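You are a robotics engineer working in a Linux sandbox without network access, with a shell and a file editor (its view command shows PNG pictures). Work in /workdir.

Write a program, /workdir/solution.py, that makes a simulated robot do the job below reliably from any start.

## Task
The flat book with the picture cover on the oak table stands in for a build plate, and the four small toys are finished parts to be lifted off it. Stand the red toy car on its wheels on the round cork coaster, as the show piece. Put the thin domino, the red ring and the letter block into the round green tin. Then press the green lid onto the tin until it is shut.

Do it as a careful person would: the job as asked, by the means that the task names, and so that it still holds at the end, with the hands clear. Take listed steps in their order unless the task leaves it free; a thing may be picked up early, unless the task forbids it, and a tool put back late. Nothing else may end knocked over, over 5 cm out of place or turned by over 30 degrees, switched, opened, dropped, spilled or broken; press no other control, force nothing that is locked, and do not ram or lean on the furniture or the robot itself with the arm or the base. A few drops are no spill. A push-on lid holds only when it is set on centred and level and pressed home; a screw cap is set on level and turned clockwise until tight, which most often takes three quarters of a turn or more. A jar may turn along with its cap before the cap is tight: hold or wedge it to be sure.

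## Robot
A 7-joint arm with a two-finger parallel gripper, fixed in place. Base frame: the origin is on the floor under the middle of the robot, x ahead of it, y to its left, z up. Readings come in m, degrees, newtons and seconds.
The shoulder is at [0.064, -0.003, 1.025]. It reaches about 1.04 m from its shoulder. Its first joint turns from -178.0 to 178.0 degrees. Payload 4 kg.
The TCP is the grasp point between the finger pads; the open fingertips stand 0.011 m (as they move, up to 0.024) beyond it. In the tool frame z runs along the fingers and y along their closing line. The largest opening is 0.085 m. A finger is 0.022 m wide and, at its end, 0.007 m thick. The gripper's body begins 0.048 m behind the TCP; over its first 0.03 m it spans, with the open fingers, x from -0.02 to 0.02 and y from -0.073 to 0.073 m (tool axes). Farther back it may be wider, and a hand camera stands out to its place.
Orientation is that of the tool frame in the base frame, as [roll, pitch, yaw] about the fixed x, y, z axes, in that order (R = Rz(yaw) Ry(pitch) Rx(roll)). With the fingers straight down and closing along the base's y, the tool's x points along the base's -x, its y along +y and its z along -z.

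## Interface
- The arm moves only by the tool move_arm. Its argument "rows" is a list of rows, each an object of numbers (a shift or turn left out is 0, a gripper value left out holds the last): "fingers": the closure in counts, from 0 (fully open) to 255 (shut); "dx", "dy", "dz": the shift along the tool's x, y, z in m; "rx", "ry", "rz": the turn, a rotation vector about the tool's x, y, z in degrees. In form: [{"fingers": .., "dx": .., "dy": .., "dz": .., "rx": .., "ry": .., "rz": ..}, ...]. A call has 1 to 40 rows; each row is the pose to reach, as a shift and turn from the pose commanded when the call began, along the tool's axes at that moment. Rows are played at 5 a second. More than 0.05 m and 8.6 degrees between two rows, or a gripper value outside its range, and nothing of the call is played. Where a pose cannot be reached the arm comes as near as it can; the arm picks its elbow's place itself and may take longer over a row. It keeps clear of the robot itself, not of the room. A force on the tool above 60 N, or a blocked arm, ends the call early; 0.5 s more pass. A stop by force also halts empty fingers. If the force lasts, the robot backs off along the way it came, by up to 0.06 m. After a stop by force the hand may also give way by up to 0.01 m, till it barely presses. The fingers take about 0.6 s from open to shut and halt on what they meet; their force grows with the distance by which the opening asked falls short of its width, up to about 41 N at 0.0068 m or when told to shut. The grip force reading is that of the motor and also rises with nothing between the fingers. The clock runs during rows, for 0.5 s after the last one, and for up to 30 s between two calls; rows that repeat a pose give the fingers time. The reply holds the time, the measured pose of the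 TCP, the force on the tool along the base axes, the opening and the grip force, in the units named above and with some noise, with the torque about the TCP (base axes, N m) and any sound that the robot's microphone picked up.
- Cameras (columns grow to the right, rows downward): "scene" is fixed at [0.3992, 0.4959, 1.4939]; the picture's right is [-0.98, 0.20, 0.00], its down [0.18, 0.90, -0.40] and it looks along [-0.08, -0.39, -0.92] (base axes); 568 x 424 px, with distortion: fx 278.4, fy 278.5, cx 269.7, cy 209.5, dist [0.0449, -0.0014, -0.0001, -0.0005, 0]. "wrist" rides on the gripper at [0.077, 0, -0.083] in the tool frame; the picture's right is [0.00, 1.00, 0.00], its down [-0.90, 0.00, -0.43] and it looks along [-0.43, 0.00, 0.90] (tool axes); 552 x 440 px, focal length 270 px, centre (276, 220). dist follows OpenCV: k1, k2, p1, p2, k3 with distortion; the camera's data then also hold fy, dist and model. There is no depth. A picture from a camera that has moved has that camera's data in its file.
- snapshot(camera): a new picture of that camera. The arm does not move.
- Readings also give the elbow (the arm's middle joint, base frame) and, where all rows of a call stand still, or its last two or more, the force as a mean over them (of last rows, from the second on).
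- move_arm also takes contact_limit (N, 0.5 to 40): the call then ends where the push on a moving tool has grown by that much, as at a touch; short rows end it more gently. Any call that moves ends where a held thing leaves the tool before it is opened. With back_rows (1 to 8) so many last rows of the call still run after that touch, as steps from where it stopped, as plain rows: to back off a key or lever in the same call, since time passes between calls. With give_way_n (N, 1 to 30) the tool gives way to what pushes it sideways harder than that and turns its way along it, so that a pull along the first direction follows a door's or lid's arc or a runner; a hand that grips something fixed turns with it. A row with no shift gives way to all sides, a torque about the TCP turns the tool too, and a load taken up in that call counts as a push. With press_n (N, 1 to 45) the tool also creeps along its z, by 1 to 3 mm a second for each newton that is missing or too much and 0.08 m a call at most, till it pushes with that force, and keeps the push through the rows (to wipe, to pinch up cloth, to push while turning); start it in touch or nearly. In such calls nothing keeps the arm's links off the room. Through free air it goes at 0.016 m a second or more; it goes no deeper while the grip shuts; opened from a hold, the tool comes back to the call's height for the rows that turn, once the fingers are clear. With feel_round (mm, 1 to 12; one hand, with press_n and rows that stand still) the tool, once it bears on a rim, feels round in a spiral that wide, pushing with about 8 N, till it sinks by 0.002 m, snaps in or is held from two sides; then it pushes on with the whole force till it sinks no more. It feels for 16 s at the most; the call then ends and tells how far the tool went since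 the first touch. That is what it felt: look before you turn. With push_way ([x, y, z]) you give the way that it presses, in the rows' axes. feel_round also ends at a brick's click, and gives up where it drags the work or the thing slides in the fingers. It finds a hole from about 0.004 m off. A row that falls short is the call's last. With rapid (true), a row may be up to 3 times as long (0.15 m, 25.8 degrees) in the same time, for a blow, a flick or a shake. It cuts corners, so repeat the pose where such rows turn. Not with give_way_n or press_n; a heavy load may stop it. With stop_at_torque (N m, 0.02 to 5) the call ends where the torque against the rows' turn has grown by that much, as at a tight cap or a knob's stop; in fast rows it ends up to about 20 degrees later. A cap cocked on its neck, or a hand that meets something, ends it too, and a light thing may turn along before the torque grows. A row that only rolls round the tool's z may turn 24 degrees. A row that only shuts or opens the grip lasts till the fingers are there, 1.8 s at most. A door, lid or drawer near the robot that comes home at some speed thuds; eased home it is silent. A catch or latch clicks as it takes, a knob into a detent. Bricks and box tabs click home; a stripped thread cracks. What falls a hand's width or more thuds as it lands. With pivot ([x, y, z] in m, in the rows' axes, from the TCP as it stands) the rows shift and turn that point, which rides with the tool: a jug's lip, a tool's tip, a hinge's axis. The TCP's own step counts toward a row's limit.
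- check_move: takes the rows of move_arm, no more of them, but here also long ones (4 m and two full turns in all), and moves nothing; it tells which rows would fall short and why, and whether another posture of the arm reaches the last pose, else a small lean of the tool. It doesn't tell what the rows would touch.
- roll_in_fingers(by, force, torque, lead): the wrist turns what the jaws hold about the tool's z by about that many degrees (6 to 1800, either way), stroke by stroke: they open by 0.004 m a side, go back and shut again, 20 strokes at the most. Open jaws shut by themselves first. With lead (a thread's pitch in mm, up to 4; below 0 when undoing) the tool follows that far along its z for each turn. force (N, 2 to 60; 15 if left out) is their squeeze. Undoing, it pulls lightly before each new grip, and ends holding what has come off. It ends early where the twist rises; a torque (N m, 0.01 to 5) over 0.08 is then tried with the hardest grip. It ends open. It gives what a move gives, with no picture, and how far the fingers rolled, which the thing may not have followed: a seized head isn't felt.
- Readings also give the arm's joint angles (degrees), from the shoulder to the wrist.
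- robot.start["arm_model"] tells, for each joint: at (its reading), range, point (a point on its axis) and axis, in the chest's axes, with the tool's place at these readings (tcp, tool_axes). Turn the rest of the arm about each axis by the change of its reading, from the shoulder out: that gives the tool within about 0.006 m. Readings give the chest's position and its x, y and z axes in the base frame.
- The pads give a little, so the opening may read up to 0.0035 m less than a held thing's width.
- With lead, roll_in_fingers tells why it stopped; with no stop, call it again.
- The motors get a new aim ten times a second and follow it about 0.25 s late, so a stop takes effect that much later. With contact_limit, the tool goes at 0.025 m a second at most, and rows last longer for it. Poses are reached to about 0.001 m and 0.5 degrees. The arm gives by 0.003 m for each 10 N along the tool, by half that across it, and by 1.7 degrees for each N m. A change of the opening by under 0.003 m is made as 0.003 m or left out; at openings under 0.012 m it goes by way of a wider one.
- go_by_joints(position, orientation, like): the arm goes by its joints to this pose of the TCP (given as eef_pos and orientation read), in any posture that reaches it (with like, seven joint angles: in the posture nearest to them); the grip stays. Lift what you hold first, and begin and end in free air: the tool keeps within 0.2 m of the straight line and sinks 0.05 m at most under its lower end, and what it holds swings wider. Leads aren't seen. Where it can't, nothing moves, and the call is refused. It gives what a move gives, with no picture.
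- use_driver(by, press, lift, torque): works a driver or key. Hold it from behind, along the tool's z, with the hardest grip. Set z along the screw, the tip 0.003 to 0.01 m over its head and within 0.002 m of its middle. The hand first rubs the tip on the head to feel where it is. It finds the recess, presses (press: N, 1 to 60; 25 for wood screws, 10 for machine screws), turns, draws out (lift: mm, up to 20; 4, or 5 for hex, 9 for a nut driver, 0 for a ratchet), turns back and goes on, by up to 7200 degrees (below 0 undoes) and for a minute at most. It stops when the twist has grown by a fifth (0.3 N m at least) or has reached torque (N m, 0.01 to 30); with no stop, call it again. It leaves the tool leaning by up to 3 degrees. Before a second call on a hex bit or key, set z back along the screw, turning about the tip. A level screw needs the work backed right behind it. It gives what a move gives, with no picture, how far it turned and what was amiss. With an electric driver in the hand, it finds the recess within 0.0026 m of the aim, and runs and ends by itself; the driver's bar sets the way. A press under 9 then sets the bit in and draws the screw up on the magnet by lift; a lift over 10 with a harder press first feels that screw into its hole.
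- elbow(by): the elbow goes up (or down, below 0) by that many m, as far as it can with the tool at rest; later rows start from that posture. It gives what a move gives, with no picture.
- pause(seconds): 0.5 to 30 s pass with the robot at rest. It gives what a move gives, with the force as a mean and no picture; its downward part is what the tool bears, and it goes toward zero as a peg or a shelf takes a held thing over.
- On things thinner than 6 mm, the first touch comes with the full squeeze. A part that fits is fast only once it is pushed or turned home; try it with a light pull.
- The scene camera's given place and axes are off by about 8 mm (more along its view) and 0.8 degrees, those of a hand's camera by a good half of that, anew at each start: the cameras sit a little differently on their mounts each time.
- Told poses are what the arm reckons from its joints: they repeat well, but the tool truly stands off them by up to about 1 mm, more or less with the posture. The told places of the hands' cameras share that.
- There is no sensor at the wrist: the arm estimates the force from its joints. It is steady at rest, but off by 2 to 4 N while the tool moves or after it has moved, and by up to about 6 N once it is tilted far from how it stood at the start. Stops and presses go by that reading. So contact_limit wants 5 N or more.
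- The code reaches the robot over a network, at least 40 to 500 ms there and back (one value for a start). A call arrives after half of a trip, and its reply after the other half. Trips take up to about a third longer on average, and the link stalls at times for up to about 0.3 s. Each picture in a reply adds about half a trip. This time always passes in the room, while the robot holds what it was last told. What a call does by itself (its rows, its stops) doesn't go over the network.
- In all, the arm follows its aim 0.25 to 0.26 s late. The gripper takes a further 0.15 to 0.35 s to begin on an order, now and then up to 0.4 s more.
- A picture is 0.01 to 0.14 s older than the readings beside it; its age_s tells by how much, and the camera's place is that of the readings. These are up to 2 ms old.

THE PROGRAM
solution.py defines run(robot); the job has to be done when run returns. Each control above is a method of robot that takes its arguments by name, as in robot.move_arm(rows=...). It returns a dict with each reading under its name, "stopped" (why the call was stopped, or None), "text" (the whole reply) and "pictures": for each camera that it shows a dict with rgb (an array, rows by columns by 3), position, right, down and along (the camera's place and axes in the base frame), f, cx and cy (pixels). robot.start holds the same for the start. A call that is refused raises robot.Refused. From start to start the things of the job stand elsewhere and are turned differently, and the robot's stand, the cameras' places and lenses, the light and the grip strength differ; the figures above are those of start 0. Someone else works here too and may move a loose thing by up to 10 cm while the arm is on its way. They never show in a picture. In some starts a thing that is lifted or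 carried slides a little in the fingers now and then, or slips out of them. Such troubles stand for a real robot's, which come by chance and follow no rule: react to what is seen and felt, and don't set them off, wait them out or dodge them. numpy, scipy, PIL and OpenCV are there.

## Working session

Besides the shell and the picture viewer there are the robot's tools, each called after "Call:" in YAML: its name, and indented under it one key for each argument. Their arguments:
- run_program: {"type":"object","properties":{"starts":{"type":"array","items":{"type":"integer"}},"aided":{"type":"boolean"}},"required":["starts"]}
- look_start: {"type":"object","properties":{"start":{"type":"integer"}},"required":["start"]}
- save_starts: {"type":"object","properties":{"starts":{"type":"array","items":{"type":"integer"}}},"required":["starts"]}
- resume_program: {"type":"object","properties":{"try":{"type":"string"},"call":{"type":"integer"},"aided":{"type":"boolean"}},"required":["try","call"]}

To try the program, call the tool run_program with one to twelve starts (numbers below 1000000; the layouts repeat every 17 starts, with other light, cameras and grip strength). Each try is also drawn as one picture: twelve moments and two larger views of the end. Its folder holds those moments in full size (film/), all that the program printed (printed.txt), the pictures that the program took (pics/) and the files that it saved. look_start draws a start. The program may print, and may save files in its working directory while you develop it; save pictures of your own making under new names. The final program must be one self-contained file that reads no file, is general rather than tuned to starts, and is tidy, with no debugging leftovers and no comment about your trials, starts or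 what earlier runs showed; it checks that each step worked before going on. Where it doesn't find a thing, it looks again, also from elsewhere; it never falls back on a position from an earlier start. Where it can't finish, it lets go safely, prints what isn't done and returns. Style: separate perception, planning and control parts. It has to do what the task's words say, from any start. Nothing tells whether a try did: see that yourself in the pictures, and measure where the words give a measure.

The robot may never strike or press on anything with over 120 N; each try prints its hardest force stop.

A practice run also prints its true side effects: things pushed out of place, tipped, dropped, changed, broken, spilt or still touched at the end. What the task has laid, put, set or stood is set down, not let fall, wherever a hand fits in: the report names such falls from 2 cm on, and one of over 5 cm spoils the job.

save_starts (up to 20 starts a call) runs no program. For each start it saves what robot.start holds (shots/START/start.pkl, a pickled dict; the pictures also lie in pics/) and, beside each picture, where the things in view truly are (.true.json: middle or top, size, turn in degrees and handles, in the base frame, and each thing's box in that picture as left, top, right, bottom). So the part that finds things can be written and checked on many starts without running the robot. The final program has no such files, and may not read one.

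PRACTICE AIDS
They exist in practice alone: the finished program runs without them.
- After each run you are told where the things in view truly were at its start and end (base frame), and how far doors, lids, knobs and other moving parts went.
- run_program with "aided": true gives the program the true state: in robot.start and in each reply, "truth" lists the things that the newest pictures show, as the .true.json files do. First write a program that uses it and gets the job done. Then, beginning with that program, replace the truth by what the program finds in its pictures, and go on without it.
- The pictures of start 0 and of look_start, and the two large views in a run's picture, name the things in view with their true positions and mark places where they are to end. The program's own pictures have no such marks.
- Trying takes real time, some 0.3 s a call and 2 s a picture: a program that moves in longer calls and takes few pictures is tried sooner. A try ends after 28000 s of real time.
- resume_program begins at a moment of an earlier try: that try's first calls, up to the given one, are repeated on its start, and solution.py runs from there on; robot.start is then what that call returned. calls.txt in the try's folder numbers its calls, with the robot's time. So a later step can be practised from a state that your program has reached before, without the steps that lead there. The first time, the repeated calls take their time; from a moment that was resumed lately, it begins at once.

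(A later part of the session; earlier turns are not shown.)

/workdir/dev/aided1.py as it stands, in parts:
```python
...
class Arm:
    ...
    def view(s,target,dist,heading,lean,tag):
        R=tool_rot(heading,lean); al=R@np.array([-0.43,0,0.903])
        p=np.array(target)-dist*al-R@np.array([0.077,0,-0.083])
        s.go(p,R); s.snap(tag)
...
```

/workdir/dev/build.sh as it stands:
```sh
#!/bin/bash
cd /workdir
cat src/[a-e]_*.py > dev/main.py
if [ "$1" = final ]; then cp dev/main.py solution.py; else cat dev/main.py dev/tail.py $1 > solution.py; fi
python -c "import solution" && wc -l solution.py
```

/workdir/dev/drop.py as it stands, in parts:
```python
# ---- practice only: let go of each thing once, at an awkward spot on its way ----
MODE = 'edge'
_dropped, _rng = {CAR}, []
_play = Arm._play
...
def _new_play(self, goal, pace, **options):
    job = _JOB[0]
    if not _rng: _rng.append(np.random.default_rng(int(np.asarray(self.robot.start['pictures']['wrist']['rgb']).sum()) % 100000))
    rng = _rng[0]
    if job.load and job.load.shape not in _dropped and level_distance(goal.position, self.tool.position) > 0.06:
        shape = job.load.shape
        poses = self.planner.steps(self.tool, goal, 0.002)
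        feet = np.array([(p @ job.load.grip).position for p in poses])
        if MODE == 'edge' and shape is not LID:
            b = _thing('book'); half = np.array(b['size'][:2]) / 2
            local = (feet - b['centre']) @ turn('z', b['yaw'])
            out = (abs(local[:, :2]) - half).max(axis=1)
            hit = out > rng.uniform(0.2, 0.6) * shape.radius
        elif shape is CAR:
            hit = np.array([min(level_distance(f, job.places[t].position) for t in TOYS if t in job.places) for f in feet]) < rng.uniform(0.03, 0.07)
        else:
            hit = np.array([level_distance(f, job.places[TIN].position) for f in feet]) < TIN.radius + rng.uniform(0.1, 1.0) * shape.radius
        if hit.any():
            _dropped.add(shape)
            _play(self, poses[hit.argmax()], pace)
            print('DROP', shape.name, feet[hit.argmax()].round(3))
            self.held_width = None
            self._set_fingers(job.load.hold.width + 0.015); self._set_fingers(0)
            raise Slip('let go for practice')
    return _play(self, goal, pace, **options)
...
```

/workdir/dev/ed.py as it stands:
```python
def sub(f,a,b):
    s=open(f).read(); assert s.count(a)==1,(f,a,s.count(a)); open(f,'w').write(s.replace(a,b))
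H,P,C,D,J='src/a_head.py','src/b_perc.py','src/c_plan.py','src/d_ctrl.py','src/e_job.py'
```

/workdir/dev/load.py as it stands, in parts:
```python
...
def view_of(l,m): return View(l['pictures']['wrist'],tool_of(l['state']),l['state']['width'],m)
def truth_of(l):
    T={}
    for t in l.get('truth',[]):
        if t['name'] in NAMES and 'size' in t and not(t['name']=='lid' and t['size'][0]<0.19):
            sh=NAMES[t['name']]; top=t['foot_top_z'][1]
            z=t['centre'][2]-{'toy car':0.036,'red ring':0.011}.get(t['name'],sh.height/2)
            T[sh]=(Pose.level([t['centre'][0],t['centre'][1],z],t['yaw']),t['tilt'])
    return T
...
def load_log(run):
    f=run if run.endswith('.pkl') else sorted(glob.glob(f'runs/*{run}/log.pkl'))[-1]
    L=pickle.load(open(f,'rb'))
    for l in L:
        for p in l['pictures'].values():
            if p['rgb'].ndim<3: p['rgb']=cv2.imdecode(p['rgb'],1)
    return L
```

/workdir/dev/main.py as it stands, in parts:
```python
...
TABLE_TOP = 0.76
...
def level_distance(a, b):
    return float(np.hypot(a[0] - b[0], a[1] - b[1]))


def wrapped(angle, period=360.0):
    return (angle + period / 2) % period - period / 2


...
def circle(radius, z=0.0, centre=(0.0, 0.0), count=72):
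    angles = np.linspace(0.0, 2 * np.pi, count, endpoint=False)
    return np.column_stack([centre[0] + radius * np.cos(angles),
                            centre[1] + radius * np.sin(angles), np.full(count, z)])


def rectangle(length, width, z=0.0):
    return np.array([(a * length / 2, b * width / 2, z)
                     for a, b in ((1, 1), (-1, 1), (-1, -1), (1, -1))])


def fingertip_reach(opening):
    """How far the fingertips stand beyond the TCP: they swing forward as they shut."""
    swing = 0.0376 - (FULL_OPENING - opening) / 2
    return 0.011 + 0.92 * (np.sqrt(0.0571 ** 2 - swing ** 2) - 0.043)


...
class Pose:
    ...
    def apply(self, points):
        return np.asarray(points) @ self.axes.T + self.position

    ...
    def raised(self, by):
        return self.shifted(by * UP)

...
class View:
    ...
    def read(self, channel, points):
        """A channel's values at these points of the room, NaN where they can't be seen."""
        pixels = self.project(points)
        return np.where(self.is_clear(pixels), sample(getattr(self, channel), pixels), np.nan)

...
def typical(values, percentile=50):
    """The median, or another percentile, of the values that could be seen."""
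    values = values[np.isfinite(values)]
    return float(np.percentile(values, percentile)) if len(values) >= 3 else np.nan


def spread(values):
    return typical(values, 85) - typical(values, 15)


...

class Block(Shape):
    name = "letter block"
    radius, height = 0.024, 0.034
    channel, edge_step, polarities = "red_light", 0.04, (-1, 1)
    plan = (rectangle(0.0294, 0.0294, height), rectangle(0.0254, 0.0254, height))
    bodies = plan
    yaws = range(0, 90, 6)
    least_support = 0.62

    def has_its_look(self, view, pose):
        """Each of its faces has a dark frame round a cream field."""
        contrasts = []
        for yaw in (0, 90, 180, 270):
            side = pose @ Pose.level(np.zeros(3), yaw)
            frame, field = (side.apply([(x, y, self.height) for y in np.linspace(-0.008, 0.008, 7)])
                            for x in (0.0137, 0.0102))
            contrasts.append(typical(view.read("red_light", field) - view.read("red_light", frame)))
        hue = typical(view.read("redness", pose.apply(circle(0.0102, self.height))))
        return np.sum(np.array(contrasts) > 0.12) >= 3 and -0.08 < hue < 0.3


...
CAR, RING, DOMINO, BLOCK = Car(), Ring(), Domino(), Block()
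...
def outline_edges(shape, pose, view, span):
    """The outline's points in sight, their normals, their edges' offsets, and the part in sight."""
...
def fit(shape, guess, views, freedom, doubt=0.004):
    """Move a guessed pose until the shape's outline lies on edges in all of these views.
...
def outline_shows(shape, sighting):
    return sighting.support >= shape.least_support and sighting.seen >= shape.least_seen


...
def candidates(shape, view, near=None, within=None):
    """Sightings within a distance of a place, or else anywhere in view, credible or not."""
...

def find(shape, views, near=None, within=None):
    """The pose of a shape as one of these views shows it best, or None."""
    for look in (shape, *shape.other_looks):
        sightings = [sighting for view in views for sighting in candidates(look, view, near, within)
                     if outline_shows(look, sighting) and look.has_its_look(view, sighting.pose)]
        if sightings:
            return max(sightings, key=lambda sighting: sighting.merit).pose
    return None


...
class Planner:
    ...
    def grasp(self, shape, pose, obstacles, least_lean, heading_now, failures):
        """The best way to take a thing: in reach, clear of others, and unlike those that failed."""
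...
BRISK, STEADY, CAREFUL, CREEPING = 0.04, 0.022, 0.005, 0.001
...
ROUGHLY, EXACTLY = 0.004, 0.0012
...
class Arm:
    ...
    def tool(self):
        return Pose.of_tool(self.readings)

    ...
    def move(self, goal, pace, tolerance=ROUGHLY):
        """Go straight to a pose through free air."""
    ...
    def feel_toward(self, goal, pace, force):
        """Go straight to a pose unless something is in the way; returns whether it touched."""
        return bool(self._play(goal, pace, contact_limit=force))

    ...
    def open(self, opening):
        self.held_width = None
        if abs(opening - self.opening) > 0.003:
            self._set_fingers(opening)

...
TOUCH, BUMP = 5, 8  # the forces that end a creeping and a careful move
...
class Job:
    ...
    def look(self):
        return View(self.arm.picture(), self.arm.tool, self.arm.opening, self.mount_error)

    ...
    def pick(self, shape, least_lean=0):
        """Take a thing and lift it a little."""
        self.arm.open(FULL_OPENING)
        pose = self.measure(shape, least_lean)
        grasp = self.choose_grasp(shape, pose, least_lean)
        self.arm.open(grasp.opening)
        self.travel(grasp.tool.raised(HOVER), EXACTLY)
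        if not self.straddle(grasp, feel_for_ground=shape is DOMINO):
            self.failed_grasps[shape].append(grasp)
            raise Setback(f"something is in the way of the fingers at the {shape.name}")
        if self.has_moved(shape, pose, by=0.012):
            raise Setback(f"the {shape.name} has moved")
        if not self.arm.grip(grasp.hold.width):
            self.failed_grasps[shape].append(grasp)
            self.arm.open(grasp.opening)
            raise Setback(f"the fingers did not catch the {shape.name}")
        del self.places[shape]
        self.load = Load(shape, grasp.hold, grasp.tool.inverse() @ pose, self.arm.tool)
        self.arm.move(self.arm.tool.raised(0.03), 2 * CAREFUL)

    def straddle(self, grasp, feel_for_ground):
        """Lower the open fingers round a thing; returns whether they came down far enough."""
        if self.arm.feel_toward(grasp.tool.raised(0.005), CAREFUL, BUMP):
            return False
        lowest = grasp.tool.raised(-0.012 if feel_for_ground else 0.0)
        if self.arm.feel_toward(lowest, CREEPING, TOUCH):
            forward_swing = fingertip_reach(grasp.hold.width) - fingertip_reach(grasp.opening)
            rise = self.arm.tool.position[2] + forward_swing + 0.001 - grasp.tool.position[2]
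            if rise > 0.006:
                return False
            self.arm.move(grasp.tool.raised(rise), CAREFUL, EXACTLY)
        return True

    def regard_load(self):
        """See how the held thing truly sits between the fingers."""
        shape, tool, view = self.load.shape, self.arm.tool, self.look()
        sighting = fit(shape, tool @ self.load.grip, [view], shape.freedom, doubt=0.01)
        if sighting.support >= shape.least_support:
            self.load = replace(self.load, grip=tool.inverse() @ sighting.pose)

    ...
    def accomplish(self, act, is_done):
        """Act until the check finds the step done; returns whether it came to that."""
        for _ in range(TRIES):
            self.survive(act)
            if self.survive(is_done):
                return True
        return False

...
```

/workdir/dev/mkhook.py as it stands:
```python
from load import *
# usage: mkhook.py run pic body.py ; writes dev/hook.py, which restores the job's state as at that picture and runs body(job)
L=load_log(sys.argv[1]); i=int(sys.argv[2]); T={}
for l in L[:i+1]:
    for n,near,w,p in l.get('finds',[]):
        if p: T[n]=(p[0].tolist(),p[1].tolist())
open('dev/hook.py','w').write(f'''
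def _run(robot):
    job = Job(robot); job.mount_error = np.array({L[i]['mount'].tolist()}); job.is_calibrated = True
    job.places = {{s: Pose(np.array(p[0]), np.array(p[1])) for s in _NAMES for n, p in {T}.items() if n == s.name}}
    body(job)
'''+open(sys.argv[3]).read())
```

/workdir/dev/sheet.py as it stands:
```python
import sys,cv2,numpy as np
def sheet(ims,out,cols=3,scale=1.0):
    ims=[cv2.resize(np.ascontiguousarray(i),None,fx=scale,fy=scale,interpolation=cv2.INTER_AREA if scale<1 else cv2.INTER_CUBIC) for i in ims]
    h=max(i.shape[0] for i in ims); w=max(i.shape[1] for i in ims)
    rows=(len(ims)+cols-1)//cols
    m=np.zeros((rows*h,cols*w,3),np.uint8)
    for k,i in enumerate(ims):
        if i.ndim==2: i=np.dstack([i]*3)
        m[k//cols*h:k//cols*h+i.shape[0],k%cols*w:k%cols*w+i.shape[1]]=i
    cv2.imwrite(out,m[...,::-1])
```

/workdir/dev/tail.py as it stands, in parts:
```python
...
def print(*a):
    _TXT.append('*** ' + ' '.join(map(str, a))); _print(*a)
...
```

View /workdir/dev/v.png

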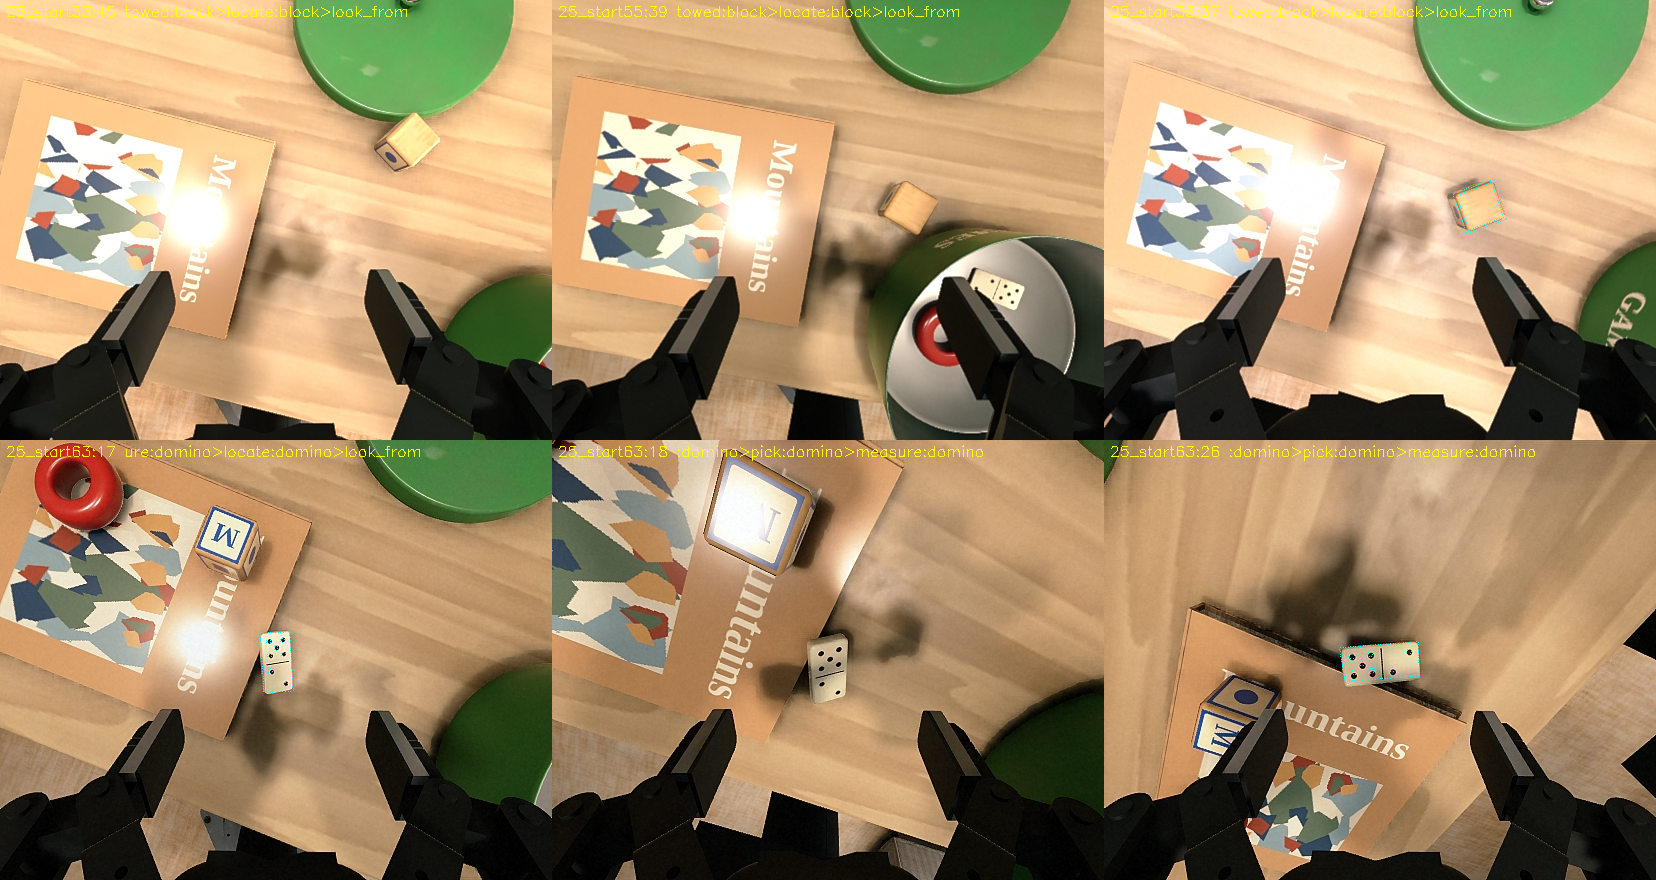

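```bash
cd /workdir && python - <<'E'
import sys; sys.path.insert(0,'dev')
from ed import *
s=open(J).read()
a=s.index("    def straddle(self"); b=s.index("    def regard_load")
s=s[:a]+'''    def straddle(self, grasp, feel_for_ground):
        """Lower the open fingers round a thing; returns how far over the grasp they must stay."""
        lowest = grasp.tool.raised(-0.012 if feel_for_ground else 0.0)
        if not (self.arm.feel_toward(grasp.tool.raised(0.005), CAREFUL, BUMP)
                or self.arm.feel_toward(lowest, CREEPING, TOUCH)):
            return 0.0
        forward_swing = fingertip_reach(grasp.hold.width) - fingertip_reach(grasp.opening)
        rise = self.arm.tool.position[2] + forward_swing + 0.001 - grasp.tool.position[2]
        self.arm.move(grasp.tool.raised(rise), CAREFUL, EXACTLY)
        return rise

'''+s[b:]
open(J,'w').write(s)
sub(J,"""        if not self.straddle(grasp, feel_for_ground=shape is DOMINO):
""","""        # Where a full grip has failed, as at the book's edge, a shallow one is worth a try.
        most_rise = 0.02 if self.failed_grasps[shape] else 0.006
        if self.straddle(grasp, feel_for_ground=shape is DOMINO) > most_rise:
""")
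sub(P,'''class Block(Shape):
    name = "letter block"
    radius, height = 0.024, 0.034
''','''class BlockBack(Shape):
    """The letter block when it lies upside down: a cube with a plain, wooden top."""

    radius, height = 0.024, 0.034
    plan = (rectangle(0.032, 0.032, height - 0.001),)
    bodies = (np.vstack([rectangle(0.033, 0.033, z) for z in (0.001, height - 0.001)]), *plan)
    yaws = range(0, 90, 6)
    slack = 0.001
    least_support, least_seen = 0.7, 0.8

    def has_its_look(self, view, pose):
        face = pose.apply([(x, y, self.height)
                           for x, y in itertools.product(np.linspace(-0.012, 0.012, 7), repeat=2)])
        redness, blueness, brightness = (
            view.read(channel, face) for channel in ("redness", "blueness", "brightness"))
        return (0.0 < typical(redness) < 0.45 and typical(blueness) < -0.3
                and spread(blueness) < 0.2 and spread(brightness) < 0.25)


class Block(Shape):
    name = "letter block"
    radius, height = BlockBack.radius, BlockBack.height
    other_looks = (BlockBack(),)
''')
E
cat > dev/t18.py <<'E'
from load import *
import main
B=BLOCK.other_looks[0]
for run in ('025_start53','025_start55','025_start58'):
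    L=load_log(run); n=0
    for i,l in enumerate(L):
        T=truth_of(l)
        if BLOCK in T and T[BLOCK][1]>170 and n<16:
            v=view_of(l,l['mount']); p=T[BLOCK][0]
            if outline_edges(B,p,v,2)[3]<0.8: continue
            n+=1
            C=candidates(B,v); best=[s for s in C if level_distance(s.pose.position,p.position)<0.012]
            s=max(best,key=lambda s:s.support) if best else None
            face=p.apply([(x,y,.034) for x,y in itertools.product(np.linspace(-0.012,0.012,7),repeat=2)])
            st=[f'{typical(v.read(c,face)):.2f}/{spread(v.read(c,face)):.2f}' for c in ('redness','blueness','brightness')]
            o=max([c.support for c in C if c not in best],default=0)
            nb=[c for c in candidates(BLOCK,v) if outline_shows(BLOCK,c) and BLOCK.has_its_look(v,c.pose)]
            print(run[-2:],i,f'd {np.linalg.norm(v.camera.position-p.position):.2f}',s and f'sup {s.support:.2f} err {((s.pose.position-p.position)*1000).round(1)} yaw {wrapped(s.pose.yaw-p.yaw,90):.0f}',st,f'other {o:.2f}',[(round(c.support,2),round(c.pose.position[2],3)) for c in nb])
E
python dev/t18.py
```

```text
53 45 d 0.29 sup 0.87 err [-1.7  3.4  5.3] yaw -1 ['0.07/0.04', '-0.45/0.07', '5.42/0.04'] other 0.62 []
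53 46 d 0.34 sup 0.86 err [-3.   1.5  7.3] yaw -0 ['0.15/0.04', '-0.54/0.07', '5.36/0.04'] other 0.52 []
53 47 d 0.32 sup 0.84 err [0.  1.9 5.4] yaw -0 ['0.14/0.11', '-0.51/0.15', '5.37/0.09'] other 0.42 []
53 48 d 0.35 sup 0.92 err [-1.8  3.   6.5] yaw -1 ['0.06/0.04', '-0.44/0.06', '5.42/0.05'] other 0.55 []
53 49 d 0.40 sup 0.85 err [-1.   3.3  4.3] yaw -0 ['0.19/0.03', '-0.56/0.06', '5.32/0.05'] other 0.62 []
53 50 d 0.34 sup 0.76 err [-1.2 -0.5  5.9] yaw -0 ['0.07/0.04', '-0.43/0.06', '5.42/0.04'] other 0.40 []
53 51 d 0.37 sup 0.74 err [-1.2  2.9  4.6] yaw 0 ['0.05/0.04', '-0.42/0.07', '5.43/0.04'] other 0.64 []
53 54 d 0.36 sup 0.82 err [ 2.7 -1.7  7.9] yaw -0 ['0.28/0.02', '-0.66/0.04', '5.19/0.05'] other 0.43 []
53 61 d 0.29 sup 0.84 err [-1.3  3.5  5.1] yaw -1 ['0.15/0.04', '-0.53/0.07', '5.37/0.04'] other 0.61 []
53 62 d 0.34 sup 0.82 err [-3.3  1.5  7.4] yaw -0 ['0.17/0.04', '-0.55/0.06', '5.35/0.04'] other 0.48 []
53 63 d 0.32 sup 0.85 err [0.1 1.4 4.4] yaw 0 ['0.12/0.11', '-0.49/0.14', '5.39/0.09'] other 0.40 []
53 64 d 0.35 sup 0.87 err [-1.7  2.8  6.3] yaw -0 ['0.08/0.04', '-0.44/0.06', '5.42/0.04'] other 0.53 []
53 65 d 0.40 sup 0.89 err [-1.1  3.2  4.5] yaw -1 ['0.07/0.04', '-0.44/0.06', '5.42/0.04'] other 0.62 []
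53 66 d 0.34 sup 0.74 err [-1.2 -0.4  5.8] yaw 0 ['0.14/0.04', '-0.50/0.06', '5.38/0.03'] other 0.65 []
53 67 d 0.37 sup 0.72 err [-1.3  2.7  4.2] yaw -1 ['0.08/0.04', '-0.46/0.07', '5.41/0.04'] other 0.57 []
53 70 d 0.36 sup 0.95 err [ 3.3 -2.1  8.5] yaw -0 ['0.27/0.01', '-0.66/0.04', '5.22/0.04'] other 0.43 []
55 39 d 0.26 sup 0.89 err [1.3 1.2 4.9] yaw 1 ['0.24/0.05', '-0.63/0.06', '5.29/0.10'] other 0.58 []
55 40 d 0.31 sup 0.98 err [-0.4  0.3  7.5] yaw 1 ['0.25/0.03', '-0.64/0.04', '5.27/0.17'] other 0.62 []
55 41 d 0.31 sup 0.86 err [ 1.3 -0.1  6.1] yaw 1 ['0.26/0.01', '-0.63/0.02', '5.15/0.11'] other 0.44 []
55 42 d 0.31 sup 0.82 err [1.7 3.  8.5] yaw 0 ['0.20/0.09', '-0.57/0.10', '5.34/0.07'] other 0.50 []
55 43 d 0.36 sup 0.86 err [1.4 4.3 6.1] yaw -1 ['0.27/0.01', '-0.68/0.03', '5.21/0.10'] other 0.60 []
55 44 d 0.33 sup 0.88 err [ 2.2 -0.4  9.5] yaw 1 ['0.26/0.01', '-0.67/0.03', '4.97/0.11'] other 0.51 []
55 45 d 0.35 sup 0.79 err [1.8 4.9 7.8] yaw 0 ['0.27/0.01', '-0.67/0.03', '5.16/0.07'] other 0.77 []
55 46 d 0.33 sup 0.84 err [ 2.4 -1.4  9.2] yaw -1 ['0.25/0.01', '-0.64/0.03', '4.98/0.11'] other 0.49 []
55 48 d 0.47 sup 0.83 err [-0.   4.6  2.3] yaw 1 ['0.25/0.02', '-0.68/0.04', '5.20/0.07'] other 0.84 []
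55 50 d 0.41 sup 0.59 err [ 0.3 -4.6  5.5] yaw -1 ['0.24/0.08', '-0.65/0.18', '5.23/0.09'] other 0.63 []
55 55 d 0.27 sup 0.85 err [0.9 1.1 5.1] yaw 1 ['0.23/0.07', '-0.62/0.07', '5.31/0.09'] other 0.59 []
55 56 d 0.31 sup 0.95 err [-0.3  0.1  7.7] yaw 1 ['0.25/0.04', '-0.64/0.06', '5.28/0.17'] other 0.69 []
55 57 d 0.31 sup 0.85 err [1.5 0.4 6.2] yaw 1 ['0.26/0.01', '-0.63/0.02', '5.18/0.12'] other 0.49 []
55 58 d 0.31 sup 0.81 err [1.8 2.9 8.6] yaw 0 ['0.24/0.03', '-0.62/0.04', '5.25/0.09'] other 0.55 []
55 59 d 0.36 sup 0.84 err [1.4 4.4 6.3] yaw -0 ['0.27/0.01', '-0.68/0.03', '5.07/0.10'] other 0.60 []
55 60 d 0.32 sup 0.89 err [ 2.4 -0.8  9.7] yaw -1 ['0.26/0.01', '-0.67/0.03', '4.96/0.12'] other 0.45 []
58 37 d 0.28 sup 0.80 err [-1.3  2.3  8. ] yaw -0 ['0.18/0.08', '-0.47/0.10', '5.38/0.06'] other 0.59 [(0.65, np.float64(0.803))]
58 38 d 0.39 sup 0.93 err [-0.9 -1.7  1.3] yaw -0 ['0.18/0.02', '-0.48/0.05', '5.31/0.03'] other 0.48 []
58 39 d 0.29 sup 0.89 err [0.1 0.1 6.8] yaw -1 ['0.26/0.03', '-0.59/0.13', '5.06/0.56'] other 0.53 []
58 40 d 0.35 sup 0.85 err [-0.3  1.1  7.4] yaw -0 ['0.27/0.01', '-0.60/0.02', '5.06/0.03'] other 0.48 []
58 41 d 0.35 sup 0.92 err [ 0.3 -0.6  7.2] yaw -1 ['0.25/0.02', '-0.55/0.03', '5.20/0.08'] other 0.50 []
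58 42 d 0.34 sup 0.95 err [0.1 0.1 9.7] yaw -0 ['0.22/0.12', '-0.52/0.18', '5.16/0.22'] other 0.58 []
58 43 d 0.38 sup 0.93 err [0.3 1.8 7.4] yaw -0 ['0.20/0.03', '-0.49/0.03', '5.27/0.03'] other 0.60 []
58 44 d 0.37 sup 0.96 err [ 0.9 -1.6  8.3] yaw -0 ['0.25/0.01', '-0.54/0.02', '5.08/0.03'] other 0.42 []
58 45 d 0.35 sup 0.92 err [0.3 2.1 7.6] yaw -0 ['0.20/0.03', '-0.48/0.05', '5.30/0.05'] other 0.54 []
58 46 d 0.35 sup 0.91 err [ 0.8 -2.1  7.1] yaw -1 ['0.25/0.01', '-0.53/0.02', '5.19/0.04'] other 0.75 []
58 49 d 0.45 sup 0.80 err [-1.1  4.5  4.3] yaw -1 ['0.14/0.02', '-0.42/0.04', '5.37/0.02'] other 0.80 []
58 50 d 0.44 sup 0.83 err [-0.9 -2.8  1.6] yaw -0 ['0.14/0.02', '-0.41/0.04', '5.29/0.03'] other 0.60 []
58 55 d 0.29 sup 0.88 err [0.1 0.  6.6] yaw -1 ['0.26/0.04', '-0.59/0.16', '4.99/0.60'] other 0.48 []
58 56 d 0.35 sup 0.85 err [-0.   1.2  7.6] yaw -0 ['0.27/0.01', '-0.60/0.02', '5.06/0.03'] other 0.47 []
58 57 d 0.35 sup 0.93 err [ 0.4 -0.4  7.3] yaw -1 ['0.25/0.02', '-0.56/0.03', '5.14/0.09'] other 0.54 []
58 58 d 0.34 sup 0.96 err [ 0.2 -0.3  9.8] yaw -1 ['0.22/0.12', '-0.53/0.17', '5.25/0.21'] other 0.61 []
```

```bash
cd /workdir && cat > dev/t19.py <<'E'
from load import *
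from multiprocessing import Pool
B=BLOCK.other_looks[0]
def work(f):
    L=load_log(f); out=[]; n=0
    for i,l in enumerate(L):
        if 'look_from' not in l['tag'] or i>75: continue
        T=truth_of(l); v=view_of(l,L[-1]['mount']); n+=1
        for s in candidates(B,v):
            true=BLOCK in T and level_distance(s.pose.position,T[BLOCK][0].position)<0.012 and T[BLOCK][1]>170
            if s.support>0.6 and s.seen>0.8 and B.has_its_look(v,s.pose) and not true: out.append((f[5:-8],i,round(s.support,2),s.pose.position.round(3), BLOCK in T and round(level_distance(s.pose.position,T[BLOCK][0].position),3)))
    return n,out
if __name__=='__main__':
    R=Pool(2).map(work,sorted(glob.glob('runs/022_*/log.pkl')+glob.glob('runs/025_start5*/log.pkl')))
    print(sum(r[0] for r in R))
    for r in R:
        for o in r[1]: print(*o)
E
time python dev/t19.py
```

```text
448
022_start34 34 0.68 [0.47  0.072 0.769] 0.303
022_start36 29 0.63 [ 0.475 -0.055  0.769] 0.134
022_start37 37 0.68 [0.474 0.134 0.768] 0.287
022_start40 28 0.69 [0.5   0.401 0.77 ] 0.163
022_start40 41 0.64 [ 0.268 -0.281  0.768] 0.137
022_start41 37 0.62 [ 0.283 -0.042  0.769] 0.211
022_start42 0 0.63 [ 0.715 -0.528  0.767] 0.742
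022_start42 16 0.63 [0.474 0.084 0.767] 0.117
022_start42 35 0.68 [0.474 0.086 0.768] 0.266
022_start43 25 0.95 [0.525 0.191 0.762] 0.001
022_start43 30 0.81 [ 0.392 -0.147  0.764] 0.0
022_start45 16 0.61 [0.522 0.093 0.767] 0.11
022_start45 21 0.62 [0.525 0.088 0.763] 0.114
022_start45 33 0.79 [ 0.285 -0.086  0.765] 0.182
022_start45 34 0.77 [ 0.283 -0.086  0.765] 0.184
022_start48 22 0.65 [0.52  0.086 0.761] 0.118
025_start53 51 0.64 [0.478 0.161 0.767] 0.215
025_start53 58 0.81 [0.315 0.472 0.769] 0.554
025_start53 65 0.62 [0.461 0.166 0.769] 0.232
025_start53 69 0.73 [0.524 0.096 0.769] 0.14
025_start58 46 0.75 [ 0.283 -0.079  0.761] 0.248
real	1m37.900s
user	2m48.119s
sys	0m5.662s
```

```bash
cd /workdir && python - <<'E'
import sys; sys.path.insert(0,'dev')
from ed import *
sub(P,"    least_support, least_seen = 0.7, 0.8\n","    rests = (0.004,)\n    least_support, least_seen = 0.82, 0.8\n")
sub(P,'''def find(shape, views, near=None, within=None):''','''def is_credible(shape, view, sighting):
    return (sighting.pose.position[2] < TABLE_TOP + max(shape.rests) + 0.028
            and outline_shows(shape, sighting) and shape.has_its_look(view, sighting.pose))


def find(shape, views, near=None, within=None):''')
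sub(P,"if outline_shows(look, sighting) and look.has_its_look(view, sighting.pose)]","if is_credible(look, view, sighting)]")
E
cat > dev/b9.py <<'E'
def body(job):
    job.contents = {}
    print(job.accomplish(partial(job.stow, BLOCK), partial(job.is_stowed, BLOCK)))
E
for s in 53 55 58; do grep -B3 -A5 'DROP letter' runs/025_start$s/log.txt | grep 'recover' | cut -c1-60; done;  grep -A5 'DROP domino' runs/025_start63/log.txt | grep 'recover' | cut -c1-60
```

```text
 370.4 recover n2  p=[0.5533, 0.1283, 0.9046] h=6.7 t=0.2 F=
 262.7 recover n2  p=[0.4879, 0.079, 0.9052] h=13.0 t=0.2 F=
 310.8 recover n2  p=[0.4633, 0.1312, 0.9046] h=4.5 t=0.1 F=
 115.9 recover n2  p=[0.5108, 0.1826, 0.904] h=46.6 t=0.2 F=
```

```bash
cd /workdir && for p in 53:370.4 55:262.7 58:310.8 63:115.9; do grep " ${p#*:} s" runs/025_start${p%:*}/calls.txt; done; python dev/mkhook.py 025_start55 38 dev/b9.py && dev/build.sh dev/hook.py
```

```text
191 370.4 s move_arm
160 262.7 s move_arm
159 310.8 s move_arm
58 115.9 s move_arm
1565 solution.py
```

Call:
resume_program:
  try: "025_start55"
  call: 160
  aided: true

```text
start 55: the program ran to its end; ended at 320 s after 37 calls; force stops 0; side effects: none; picture: runs/026_start55/film.png
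truly, at the start (base frame, m): toy car middle [0.43, 0.175, 0.811], turned 90.0 degrees; coaster middle [0.369, 0.448, 0.763], turned -171.0 degrees; red ring middle [0.525, 0.26, 0.786], turned 90.0 degrees; games tin middle [0.407, -0.068, 0.802], turned 105.0 degrees; letter block middle [0.525, 0.14, 0.792], turned 90.0 degrees; domino middle [0.43, 0.285, 0.779], turned 90.0 degrees; rear axle of the toy car middle [0.43, 0.139, 0.791], turned to -0.0 degrees (shut 0.0, open 360.0)
truly, at the end (base frame, m): toy car middle [0.369, 0.451, 0.802], turned 100.0 degrees; coaster middle [0.369, 0.448, 0.763], turned -171.0 degrees; red ring middle [0.407, -0.038, 0.775], turned -158.0 degrees; games tin middle [0.407, -0.068, 0.802], turned 105.0 degrees; letter block middle [0.378, -0.102, 0.781], turned -131.0 degrees; domino middle [0.452, -0.077, 0.768], turned -101.0 degrees; right table drawer middle [0.51, -0.15, 0.65], slid to 0.0 (shut 0.0, open 0.33); teaspoon middle [0.69, -0.19, 0.767], turned 170.0 degrees; mug middle [0.7, -0.31, 0.807], turned -120.0 degrees; lid middle [0.72, 0.01, 0.777], turned 90.0 degrees; book middle [0.48, 0.21, 0.767], turned 90.0 degrees
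truly, parts that move: rear axle of the toy car turns from 0 (shut) to 360 (open) degrees: -0 at the start, -0 to 9.1 on the way, 9.1 at the end; front axle of the toy car turns from 0 (shut) to 360 (open) degrees: -0 at the start, -0 to 13.3 on the way, 13.3 at the end; right table drawer slides from 0 (shut) to 330 (open) mm: 0 at the start, 0 to 0 on the way, 0 at the end; left table drawer slides from 0 (shut) to 330 (open) mm: 0 at the start, 0 to 0 on the way, 0 at the end
True
```

```bash
cd /workdir && grep 'PIC\|find\|fit\|\*\*\*' runs/026_start55/log.txt | cut -c1-170; sed 's/BLOCK/DOMINO/g' dev/b9.py > dev/b10.py; python dev/mkhook.py 025_start63 15 dev/b10.py && dev/build.sh dev/hook.py
```

```text
PIC 0 stow:block>pick:block>measure:block>locate:block>look_from
   find letter block None TRUE [0.509, 0.019, 0.76] -111.0 180 (0.6s)
PIC 1 stow:block>pick:block>measure:block>locate:block>look_from
   find letter block None TRUE [0.509, 0.019, 0.76] -111.0 180 (0.8s)
PIC 2 stow:block>pick:block>measure:block>locate:block>look_from
   find letter block None TRUE [0.509, 0.019, 0.76] -111.0 180 (0.6s)
PIC 3 stow:block>pick:block>measure:block>locate:block>look_from
   find letter block [0.5109, 0.0214, 0.7649] yaw 70.5 tilt 0.0 err [1.9, 2.4, 4.9] tyaw -111.0 ttilt 180 (0.7s)
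PIC 4 stow:block>pick:block>measure:block
   find letter block None TRUE [0.509, 0.019, 0.76] -111.0 180 (0.3s)
   fit2 letter block [0.5094, 0.0209, 0.762] yaw 68.7 tilt 0.0  err [0.4, 1.9, 2.0] tyaw -111.0 ttilt 180
PIC 5 stow:block>pick:block>has_moved:block
   find letter block None TRUE [0.509, 0.019, 0.76] -111.0 180 (0.3s)
PIC 6 stow:block>approach:tin
   find tin [0.4078, -0.0668, 0.7597] yaw -2.4 tilt 0.0 err [0.8, 1.2, 0.2] tyaw 105.0 ttilt 0 (0.1s)
PIC 7 is_stowed:block>locate:block>look_from
   find letter block None TRUE [0.378, -0.102, 0.764] -131.0 180 (0.5s)
PIC 8 is_stowed:block>locate:block>look_from
   find letter block None TRUE [0.378, -0.102, 0.764] -131.0 180 (0.6s)
PIC 9 is_stowed:block>locate:block>look_from
   find letter block [0.3786, -0.1017, 0.7631] yaw 48.8 tilt 0.0 err [0.6, 0.3, -0.9] tyaw -131.0 ttilt 180 (0.7s)
   find tin [0.4079, -0.0684, 0.76] yaw 2.8 tilt 0.0 err [0.9, -0.4, 0.5] tyaw 105.0 ttilt 0 (0.1s)
*** True
1565 solution.py
```

Call:
resume_program:
  try: "025_start63"
  call: 58
  aided: true

```text
start 63: the program ran to its end; ended at 254 s after 78 calls; force stops 0; side effects: none; picture: runs/027_start63/film.png
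truly, at the start (base frame, m): toy car middle [0.48, 0.275, 0.811], turned 90.0 degrees; coaster middle [0.433, 0.513, 0.763], turned -41.0 degrees; red ring middle [0.575, 0.36, 0.786], turned 90.0 degrees; games tin middle [0.505, -0.072, 0.802], turned -53.0 degrees; letter block middle [0.575, 0.24, 0.792], turned 90.0 degrees; domino middle [0.48, 0.385, 0.779], turned 90.0 degrees; mug middle [0.75, -0.21, 0.807], turned -120.0 degrees; teaspoon middle [0.74, -0.09, 0.767], turned 170.0 degrees; right table drawer middle [0.56, -0.05, 0.65], slid to 0.0 (shut 0.0, open 0.33)
truly, at the end (base frame, m): toy car middle [0.435, 0.512, 0.802], turned 99.0 degrees; coaster middle [0.433, 0.513, 0.763], turned -41.0 degrees; red ring middle [0.575, 0.36, 0.786], turned 90.0 degrees; games tin middle [0.505, -0.072, 0.802], turned -53.0 degrees; letter block middle [0.575, 0.24, 0.792], turned 90.0 degrees; domino middle [0.499, -0.115, 0.768], turned 171.0 degrees; right table drawer middle [0.56, -0.05, 0.65], slid to 0.0 (shut 0.0, open 0.33); teaspoon middle [0.74, -0.09, 0.767], turned 170.0 degrees; mug middle [0.75, -0.21, 0.807], turned -120.0 degrees; mug middle [0.75, -0.37, 0.807], turned -70.0 degrees
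truly, parts that move: right table drawer slides from 0 (shut) to 330 (open) mm: 0 at the start, 0 to 0 on the way, 0 at the end; rear axle of the toy car turns from 0 (shut) to 360 (open) degrees: -0 at the start, -2.6 to 0.5 on the way, -2.6 at the end; front axle of the toy car turns from 0 (shut) to 360 (open) degrees: -0 at the start, -0 to 1.4 on the way, 1.4 at the end; remote power key slides from 0 (shut) to 2 (open) mm: -0 at the start, -0 to -0 on the way, -0 at the end; remote louder key slides from 0 (shut) to 2 (open) mm: -0 at the start, -0 to -0 on the way, -0 at the end; remote quieter key slides from 0 (shut) to 2 (open) mm: -0 at the start, -0 to -0 on the way, -0 at the end; remote channel key slides from 0 (shut) to 2 (open) mm: -0 at the start, -0 to -0 on the way, -0 at the end; remote mute key slides from 0 (shut) to 2 (open) mm: -0 at the start, -0 to -0 on the way, -0 at the end
Setback: something is in the way of the fingers at the domino.
Setback: the fingers did not catch the domino.
True
```

```bash
cd /workdir && cat > dev/t20.py <<'E'
from load import *
B=BLOCK.other_looks[0]; D=[]
for run in ('025_start53','025_start55','025_start58','026_start55'):
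    L=load_log(run); n=0
    for i,l in enumerate(L):
        T=truth_of(l)
        if BLOCK in T and T[BLOCK][1]>170 and n<9 and i!=6:
            v=view_of(l,l['mount']); p=T[BLOCK][0]
            if outline_edges(B,p,v,2)[3]>0.8: n+=1; D.append((v,p))
print(len(D))
def rounded(s,r):
    pts=[]
    for sx,sy in itertools.product((-1,1),repeat=2):
        for z,sz in ((r,-1),(0.034-r,1)):
            for d in ((1,0,0),(0,1,0),(0,0,1),(.707,.707,0),(.707,0,.707),(0,.707,.707),(.577,.577,.577)):
                pts.append((sx*(s/2-r+r*d[0]),sy*(s/2-r+r*d[1]),z+sz*r*d[2]))
    return np.array(pts)
box=lambda s,e:np.vstack([rectangle(s,s,z) for z in (e,0.034-e)])
for name,bodies in dict(old=(box(.033,.001),rectangle(.032,.032,.033)),b34=(box(.034,.001),rectangle(.033,.033,.033)),hull34=(box(.034,.001),),hull33=(box(.033,.0005),),top33=(rectangle(.033,.033,.033),),top34=(rectangle(.034,.034,.033),),top32=(rectangle(.032,.032,.0335),),r=(rounded(.034,.002),),rt=(rounded(.034,.002),rectangle(.0325,.0325,.0335))).items():
  for slack in (0.001,0.0014):
    B.bodies=bodies; B.slack=slack
    S=[fit(B,p.raised(0.004),[v],B.freedom,0.0025) for v,p in D]
    sup=np.array([s.support for s in S]); z=np.array([s.pose.position[2]-p.position[2] for s,(v,p) in zip(S,D)])*1000
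    print(name,slack,'sup p10/25/50',np.percentile(sup,[10,25,50]).round(2),'z',np.percentile(z,[10,50,90]).round(1),'last',sup[-8:].round(2))
print([bool(B.has_its_look(v,p)) for v,p in D].count(False))
E
python dev/t20.py
```

```text
35
old 0.001 sup p10/25/50 [0.76 0.82 0.84] z [1.9 3.8 6.3] last [0.79 0.82 0.88 0.66 0.89 0.74 0.81 0.83]
old 0.0014 sup p10/25/50 [0.84 0.88 0.91] z [1.9 3.8 6.3] last [0.92 0.89 0.9  0.71 0.89 0.85 0.91 0.9 ]
b34 0.001 sup p10/25/50 [0.77 0.8  0.84] z [-0.5  2.1  3.1] last [0.81 0.78 0.85 0.68 0.83 0.78 0.84 0.82]
b34 0.0014 sup p10/25/50 [0.82 0.87 0.89] z [-0.5  2.1  3.1] last [0.92 0.83 0.88 0.67 0.89 0.9  0.88 0.89]
hull34 0.001 sup p10/25/50 [0.7  0.79 0.89] z [-1.9  0.6  2.6] last [0.79 0.82 0.72 0.96 0.77 0.95 0.89 0.9 ]
hull34 0.0014 sup p10/25/50 [0.72 0.85 0.92] z [-1.9  0.6  2.6] last [0.85 0.92 0.74 0.93 0.71 0.99 0.93 0.92]
hull33 0.001 sup p10/25/50 [0.78 0.83 0.9 ] z [0.  2.2 4.5] last [0.84 0.9  0.88 0.78 0.79 0.97 0.95 0.9 ]
hull33 0.0014 sup p10/25/50 [0.84 0.88 0.93] z [0.  2.2 4.5] last [0.89 0.95 0.95 0.75 0.85 1.   1.   0.93]
top33 0.001 sup p10/25/50 [0.76 0.86 0.9 ] z [2.1 4.  6. ] last [0.97 0.91 0.9  0.63 0.87 0.9  0.92 0.96]
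top33 0.0014 sup p10/25/50 [0.78 0.88 0.92] z [2.1 4.  6. ] last [0.98 0.91 0.9  0.65 0.91 0.96 0.98 1.  ]
top34 0.001 sup p10/25/50 [0.82 0.85 0.91] z [0.6 2.2 5.5] last [0.83 0.91 0.85 0.95 0.86 0.91 0.92 0.94]
top34 0.0014 sup p10/25/50 [0.85 0.89 0.94] z [0.6 2.2 5.5] last [0.97 0.94 0.85 0.98 0.9  0.94 0.96 0.96]
top32 0.001 sup p10/25/50 [0.65 0.82 0.9 ] z [2.2 5.8 7. ] last [0.89 0.94 0.86 0.61 0.87 0.93 0.94 0.98]
top32 0.0014 sup p10/25/50 [0.7  0.88 0.93] z [2.2 5.8 7. ] last [0.98 0.96 0.88 0.65 0.9  0.96 1.   1.  ]
r 0.001 sup p10/25/50 [0.8  0.86 0.92] z [-0.4  1.5  3.4] last [0.9  0.83 0.93 0.9  0.72 1.   0.98 0.91]
r 0.0014 sup p10/25/50 [0.87 0.92 0.95] z [-0.4  1.5  3.4] last [0.92 0.92 0.98 0.9  0.7  1.   1.   0.93]
rt 0.001 sup p10/25/50 [0.76 0.81 0.86] z [0.8 2.4 4.5] last [0.81 0.81 0.88 0.65 0.88 0.77 0.76 0.84]
rt 0.0014 sup p10/25/50 [0.81 0.88 0.92] z [0.8 2.4 4.5] last [0.93 0.89 0.92 0.71 0.92 0.83 0.91 0.89]
3
```

```bash
cd /workdir && python - <<'E'
import sys; sys.path.insert(0,'dev')
from ed import *
sub(P,"""    plan = (rectangle(0.032, 0.032, height - 0.001),)
    bodies = (np.vstack([rectangle(0.033, 0.033, z) for z in (0.001, height - 0.001)]), *plan)
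""","""    plan = (rectangle(0.034, 0.034, height - 0.001),)
    bodies = plan
""")
sub(P,"""        return (0.0 < typical(redness) < 0.45 and typical(blueness) < -0.3
                and spread(blueness) < 0.2 and spread(brightness) < 0.25)
""","""        return (0.0 < typical(redness) < 0.45 and typical(blueness) < -0.3
                and spread(blueness) < 0.25)
""")
sub(P,"""        redness, blueness, brightness = (
            view.read(channel, face) for channel in ("redness", "blueness", "brightness"))
        return (0.0 < typical(redness) < 0.45 and typical(blueness) < -0.3
                and spread(blueness) < 0.25)
""","""        redness, blueness = (view.read(channel, face) for channel in ("redness", "blueness"))
        return 0.0 < typical(redness) < 0.45 and typical(blueness) < -0.3 and spread(blueness) < 0.2
""")
E
sed -i 's/s.support>0.6 and/s.support>0.7 and/' dev/t19.py; python dev/t19.py; python dev/t18.py | awk '{print $6}' | sort | tr '\n' ' '
```

```text
448
022_start34 0 0.86 [ 0.715 -0.537  0.764] 0.751
022_start34 34 0.75 [ 0.322 -0.387  0.766] 0.18
022_start37 1 0.94 [0.435 0.429 0.765] 0.209
022_start37 24 0.71 [0.433 0.429 0.76 ] 0.131
022_start38 28 0.89 [ 0.379 -0.102  0.765] 0.001
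022_start39 0 0.8 [0.576 0.167 0.763] 0.023
022_start39 17 0.73 [ 0.446 -0.203  0.766] 0.414
022_start39 33 0.88 [ 0.467 -0.147  0.764] 0.001
022_start40 28 0.73 [0.5   0.403 0.763] 0.164
022_start40 41 0.91 [ 0.266 -0.283  0.763] 0.14
022_start41 37 0.78 [ 0.283 -0.052  0.768] 0.204
022_start41 37 0.8 [ 0.283 -0.041  0.767] 0.213
022_start42 16 0.74 [0.474 0.09  0.761] 0.112
022_start43 4 0.89 [0.524 0.184 0.758] 0.006
022_start43 25 0.92 [0.525 0.191 0.755] 0.001
022_start43 30 0.87 [ 0.394 -0.147  0.765] 0.002
022_start45 33 0.76 [ 0.287 -0.087  0.766] 0.18
022_start48 0 0.74 [0.576 0.162 0.765] 0.028
022_start50 34 0.73 [ 0.369 -0.04   0.763] 0.163
025_start53 55 0.71 [0.509 0.14  0.763] 0.178
025_start53 58 0.75 [0.315 0.466 0.767] 0.549
025_start53 69 0.85 [0.524 0.099 0.763] 0.142
025_start53 71 0.71 [0.509 0.14  0.763] 0.178
025_start53 74 0.77 [0.315 0.465 0.767] 0.549
025_start58 40 0.77 [0.283 0.165 0.769] 0.241
025_start58 42 0.77 [ 0.282 -0.027  0.766] 0.226
025_start58 46 0.78 [ 0.285 -0.079  0.763] 0.247
025_start58 46 0.72 [0.289 0.033 0.766] 0.206
025_start58 58 0.77 [ 0.283 -0.013  0.766] 0.221
025_start58 61 0.86 [0.284 0.024 0.767] 0.213
025_start58 62 0.78 [ 0.285 -0.079  0.762] 0.246
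025_start58 74 0.83 [ 0.283 -0.025  0.767] 0.225
0.70 0.72 0.72 0.76 0.80 0.81 0.81 0.82 0.83 0.84 0.85 0.87 0.87 0.88 0.88 0.89 0.89 0.89 0.89 0.90 0.90 0.90 0.91 0.91 0.91 0.92 0.93 0.93 0.93 0.93 0.93 0.94 0.94 0.94 0.94 0.94 0.94 0.94 0.95 0.96 0.96 0.97 0.98 0.98 0.98 0.98 ['0.14/0.02', ['0.25/0.02', 
```

```bash
cd /workdir && python - <<'E'
import sys; sys.path.insert(0,'dev')
from ed import *
sub(P,"""    plan = (rectangle(0.034, 0.034, height - 0.001),)
    bodies = plan
""","""    plan = (rectangle(0.033, 0.033, height - 0.001),)
    bodies = (np.vstack([*plan, rectangle(0.033, 0.033, 0.001)]), *plan)
""")
sub(P,"""    slack = 0.001
    rests = (0.004,)
""","""    rests = (0.004,)
    slack = 0.0014
""")
E
cat > dev/t19.py <<'E'
from load import *
from multiprocessing import Pool
B=BLOCK.other_looks[0]
def work(f):
    L=load_log(f); out=[]; n=0
    for i,l in enumerate(L):
        if 'look_from' not in l['tag'] or i>75: continue
        T=truth_of(l); v=view_of(l,L[-1]['mount']); n+=1
        for s in candidates(B,v):
            true=BLOCK in T and level_distance(s.pose.position,T[BLOCK][0].position)<0.012
            if s.support>0.7 and s.seen>0.8 and B.has_its_look(v,s.pose):
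                face=s.pose.apply(circle(0.009,0.034)); rd=s.pose.apply(circle(0.032,0.034))
                yel=lambda P:typical(-v.read('blueness',P)-v.read('redness',P))
                out.append((true and T[BLOCK][1]>170,true,f[5:-8],i,round(s.support,2),s.pose.position.round(3),round(yel(face),2),round(yel(face)-yel(rd),2)))
    return n,out
if __name__=='__main__':
    R=Pool(2).map(work,sorted(glob.glob('runs/022_*/log.pkl')+glob.glob('runs/025_start5*/log.pkl')+glob.glob('runs/026*/log.pkl')))
    O=[o for r in R for o in r[1]]
    T=np.array([(o[4],o[6],o[7]) for o in O if o[0]]); print(len(T),np.percentile(T,[2,10,25,50],axis=0))
    for o in O:
        if not o[1] and o[4]>0.76: print(*o[2:])
E
python dev/t19.py
```

```text
72 [[0.8184 0.2742 0.0584]
 [0.86   0.29   0.071 ]
 [0.88   0.3075 0.1175]
 [0.93   0.38   0.14  ]]
022_start45 0 0.78 [0.576 0.166 0.763] 0.26 -0.08
022_start45 34 0.8 [ 0.281 -0.087  0.762] 0.31 0.18
025_start53 69 0.77 [0.524 0.098 0.765] 0.22 -0.01
025_start58 68 0.8 [0.249 0.496 0.764] 0.31 0.09
026_start55 2 0.78 [0.311 0.116 0.763] 0.22 0.03
```

```bash
cd /workdir && sed -i "s/^MODE = 'edge'/MODE = 'wall'/; s/_dropped, _rng = {CAR}, \[\]/_dropped, _rng = set(), []/; s/rng.uniform(0.1, 1.0) \* shape.radius/rng.uniform(0.7, 1.6) * shape.radius/" dev/drop.py && dev/build.sh dev/drop.py
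```

```text
1591 solution.py
```

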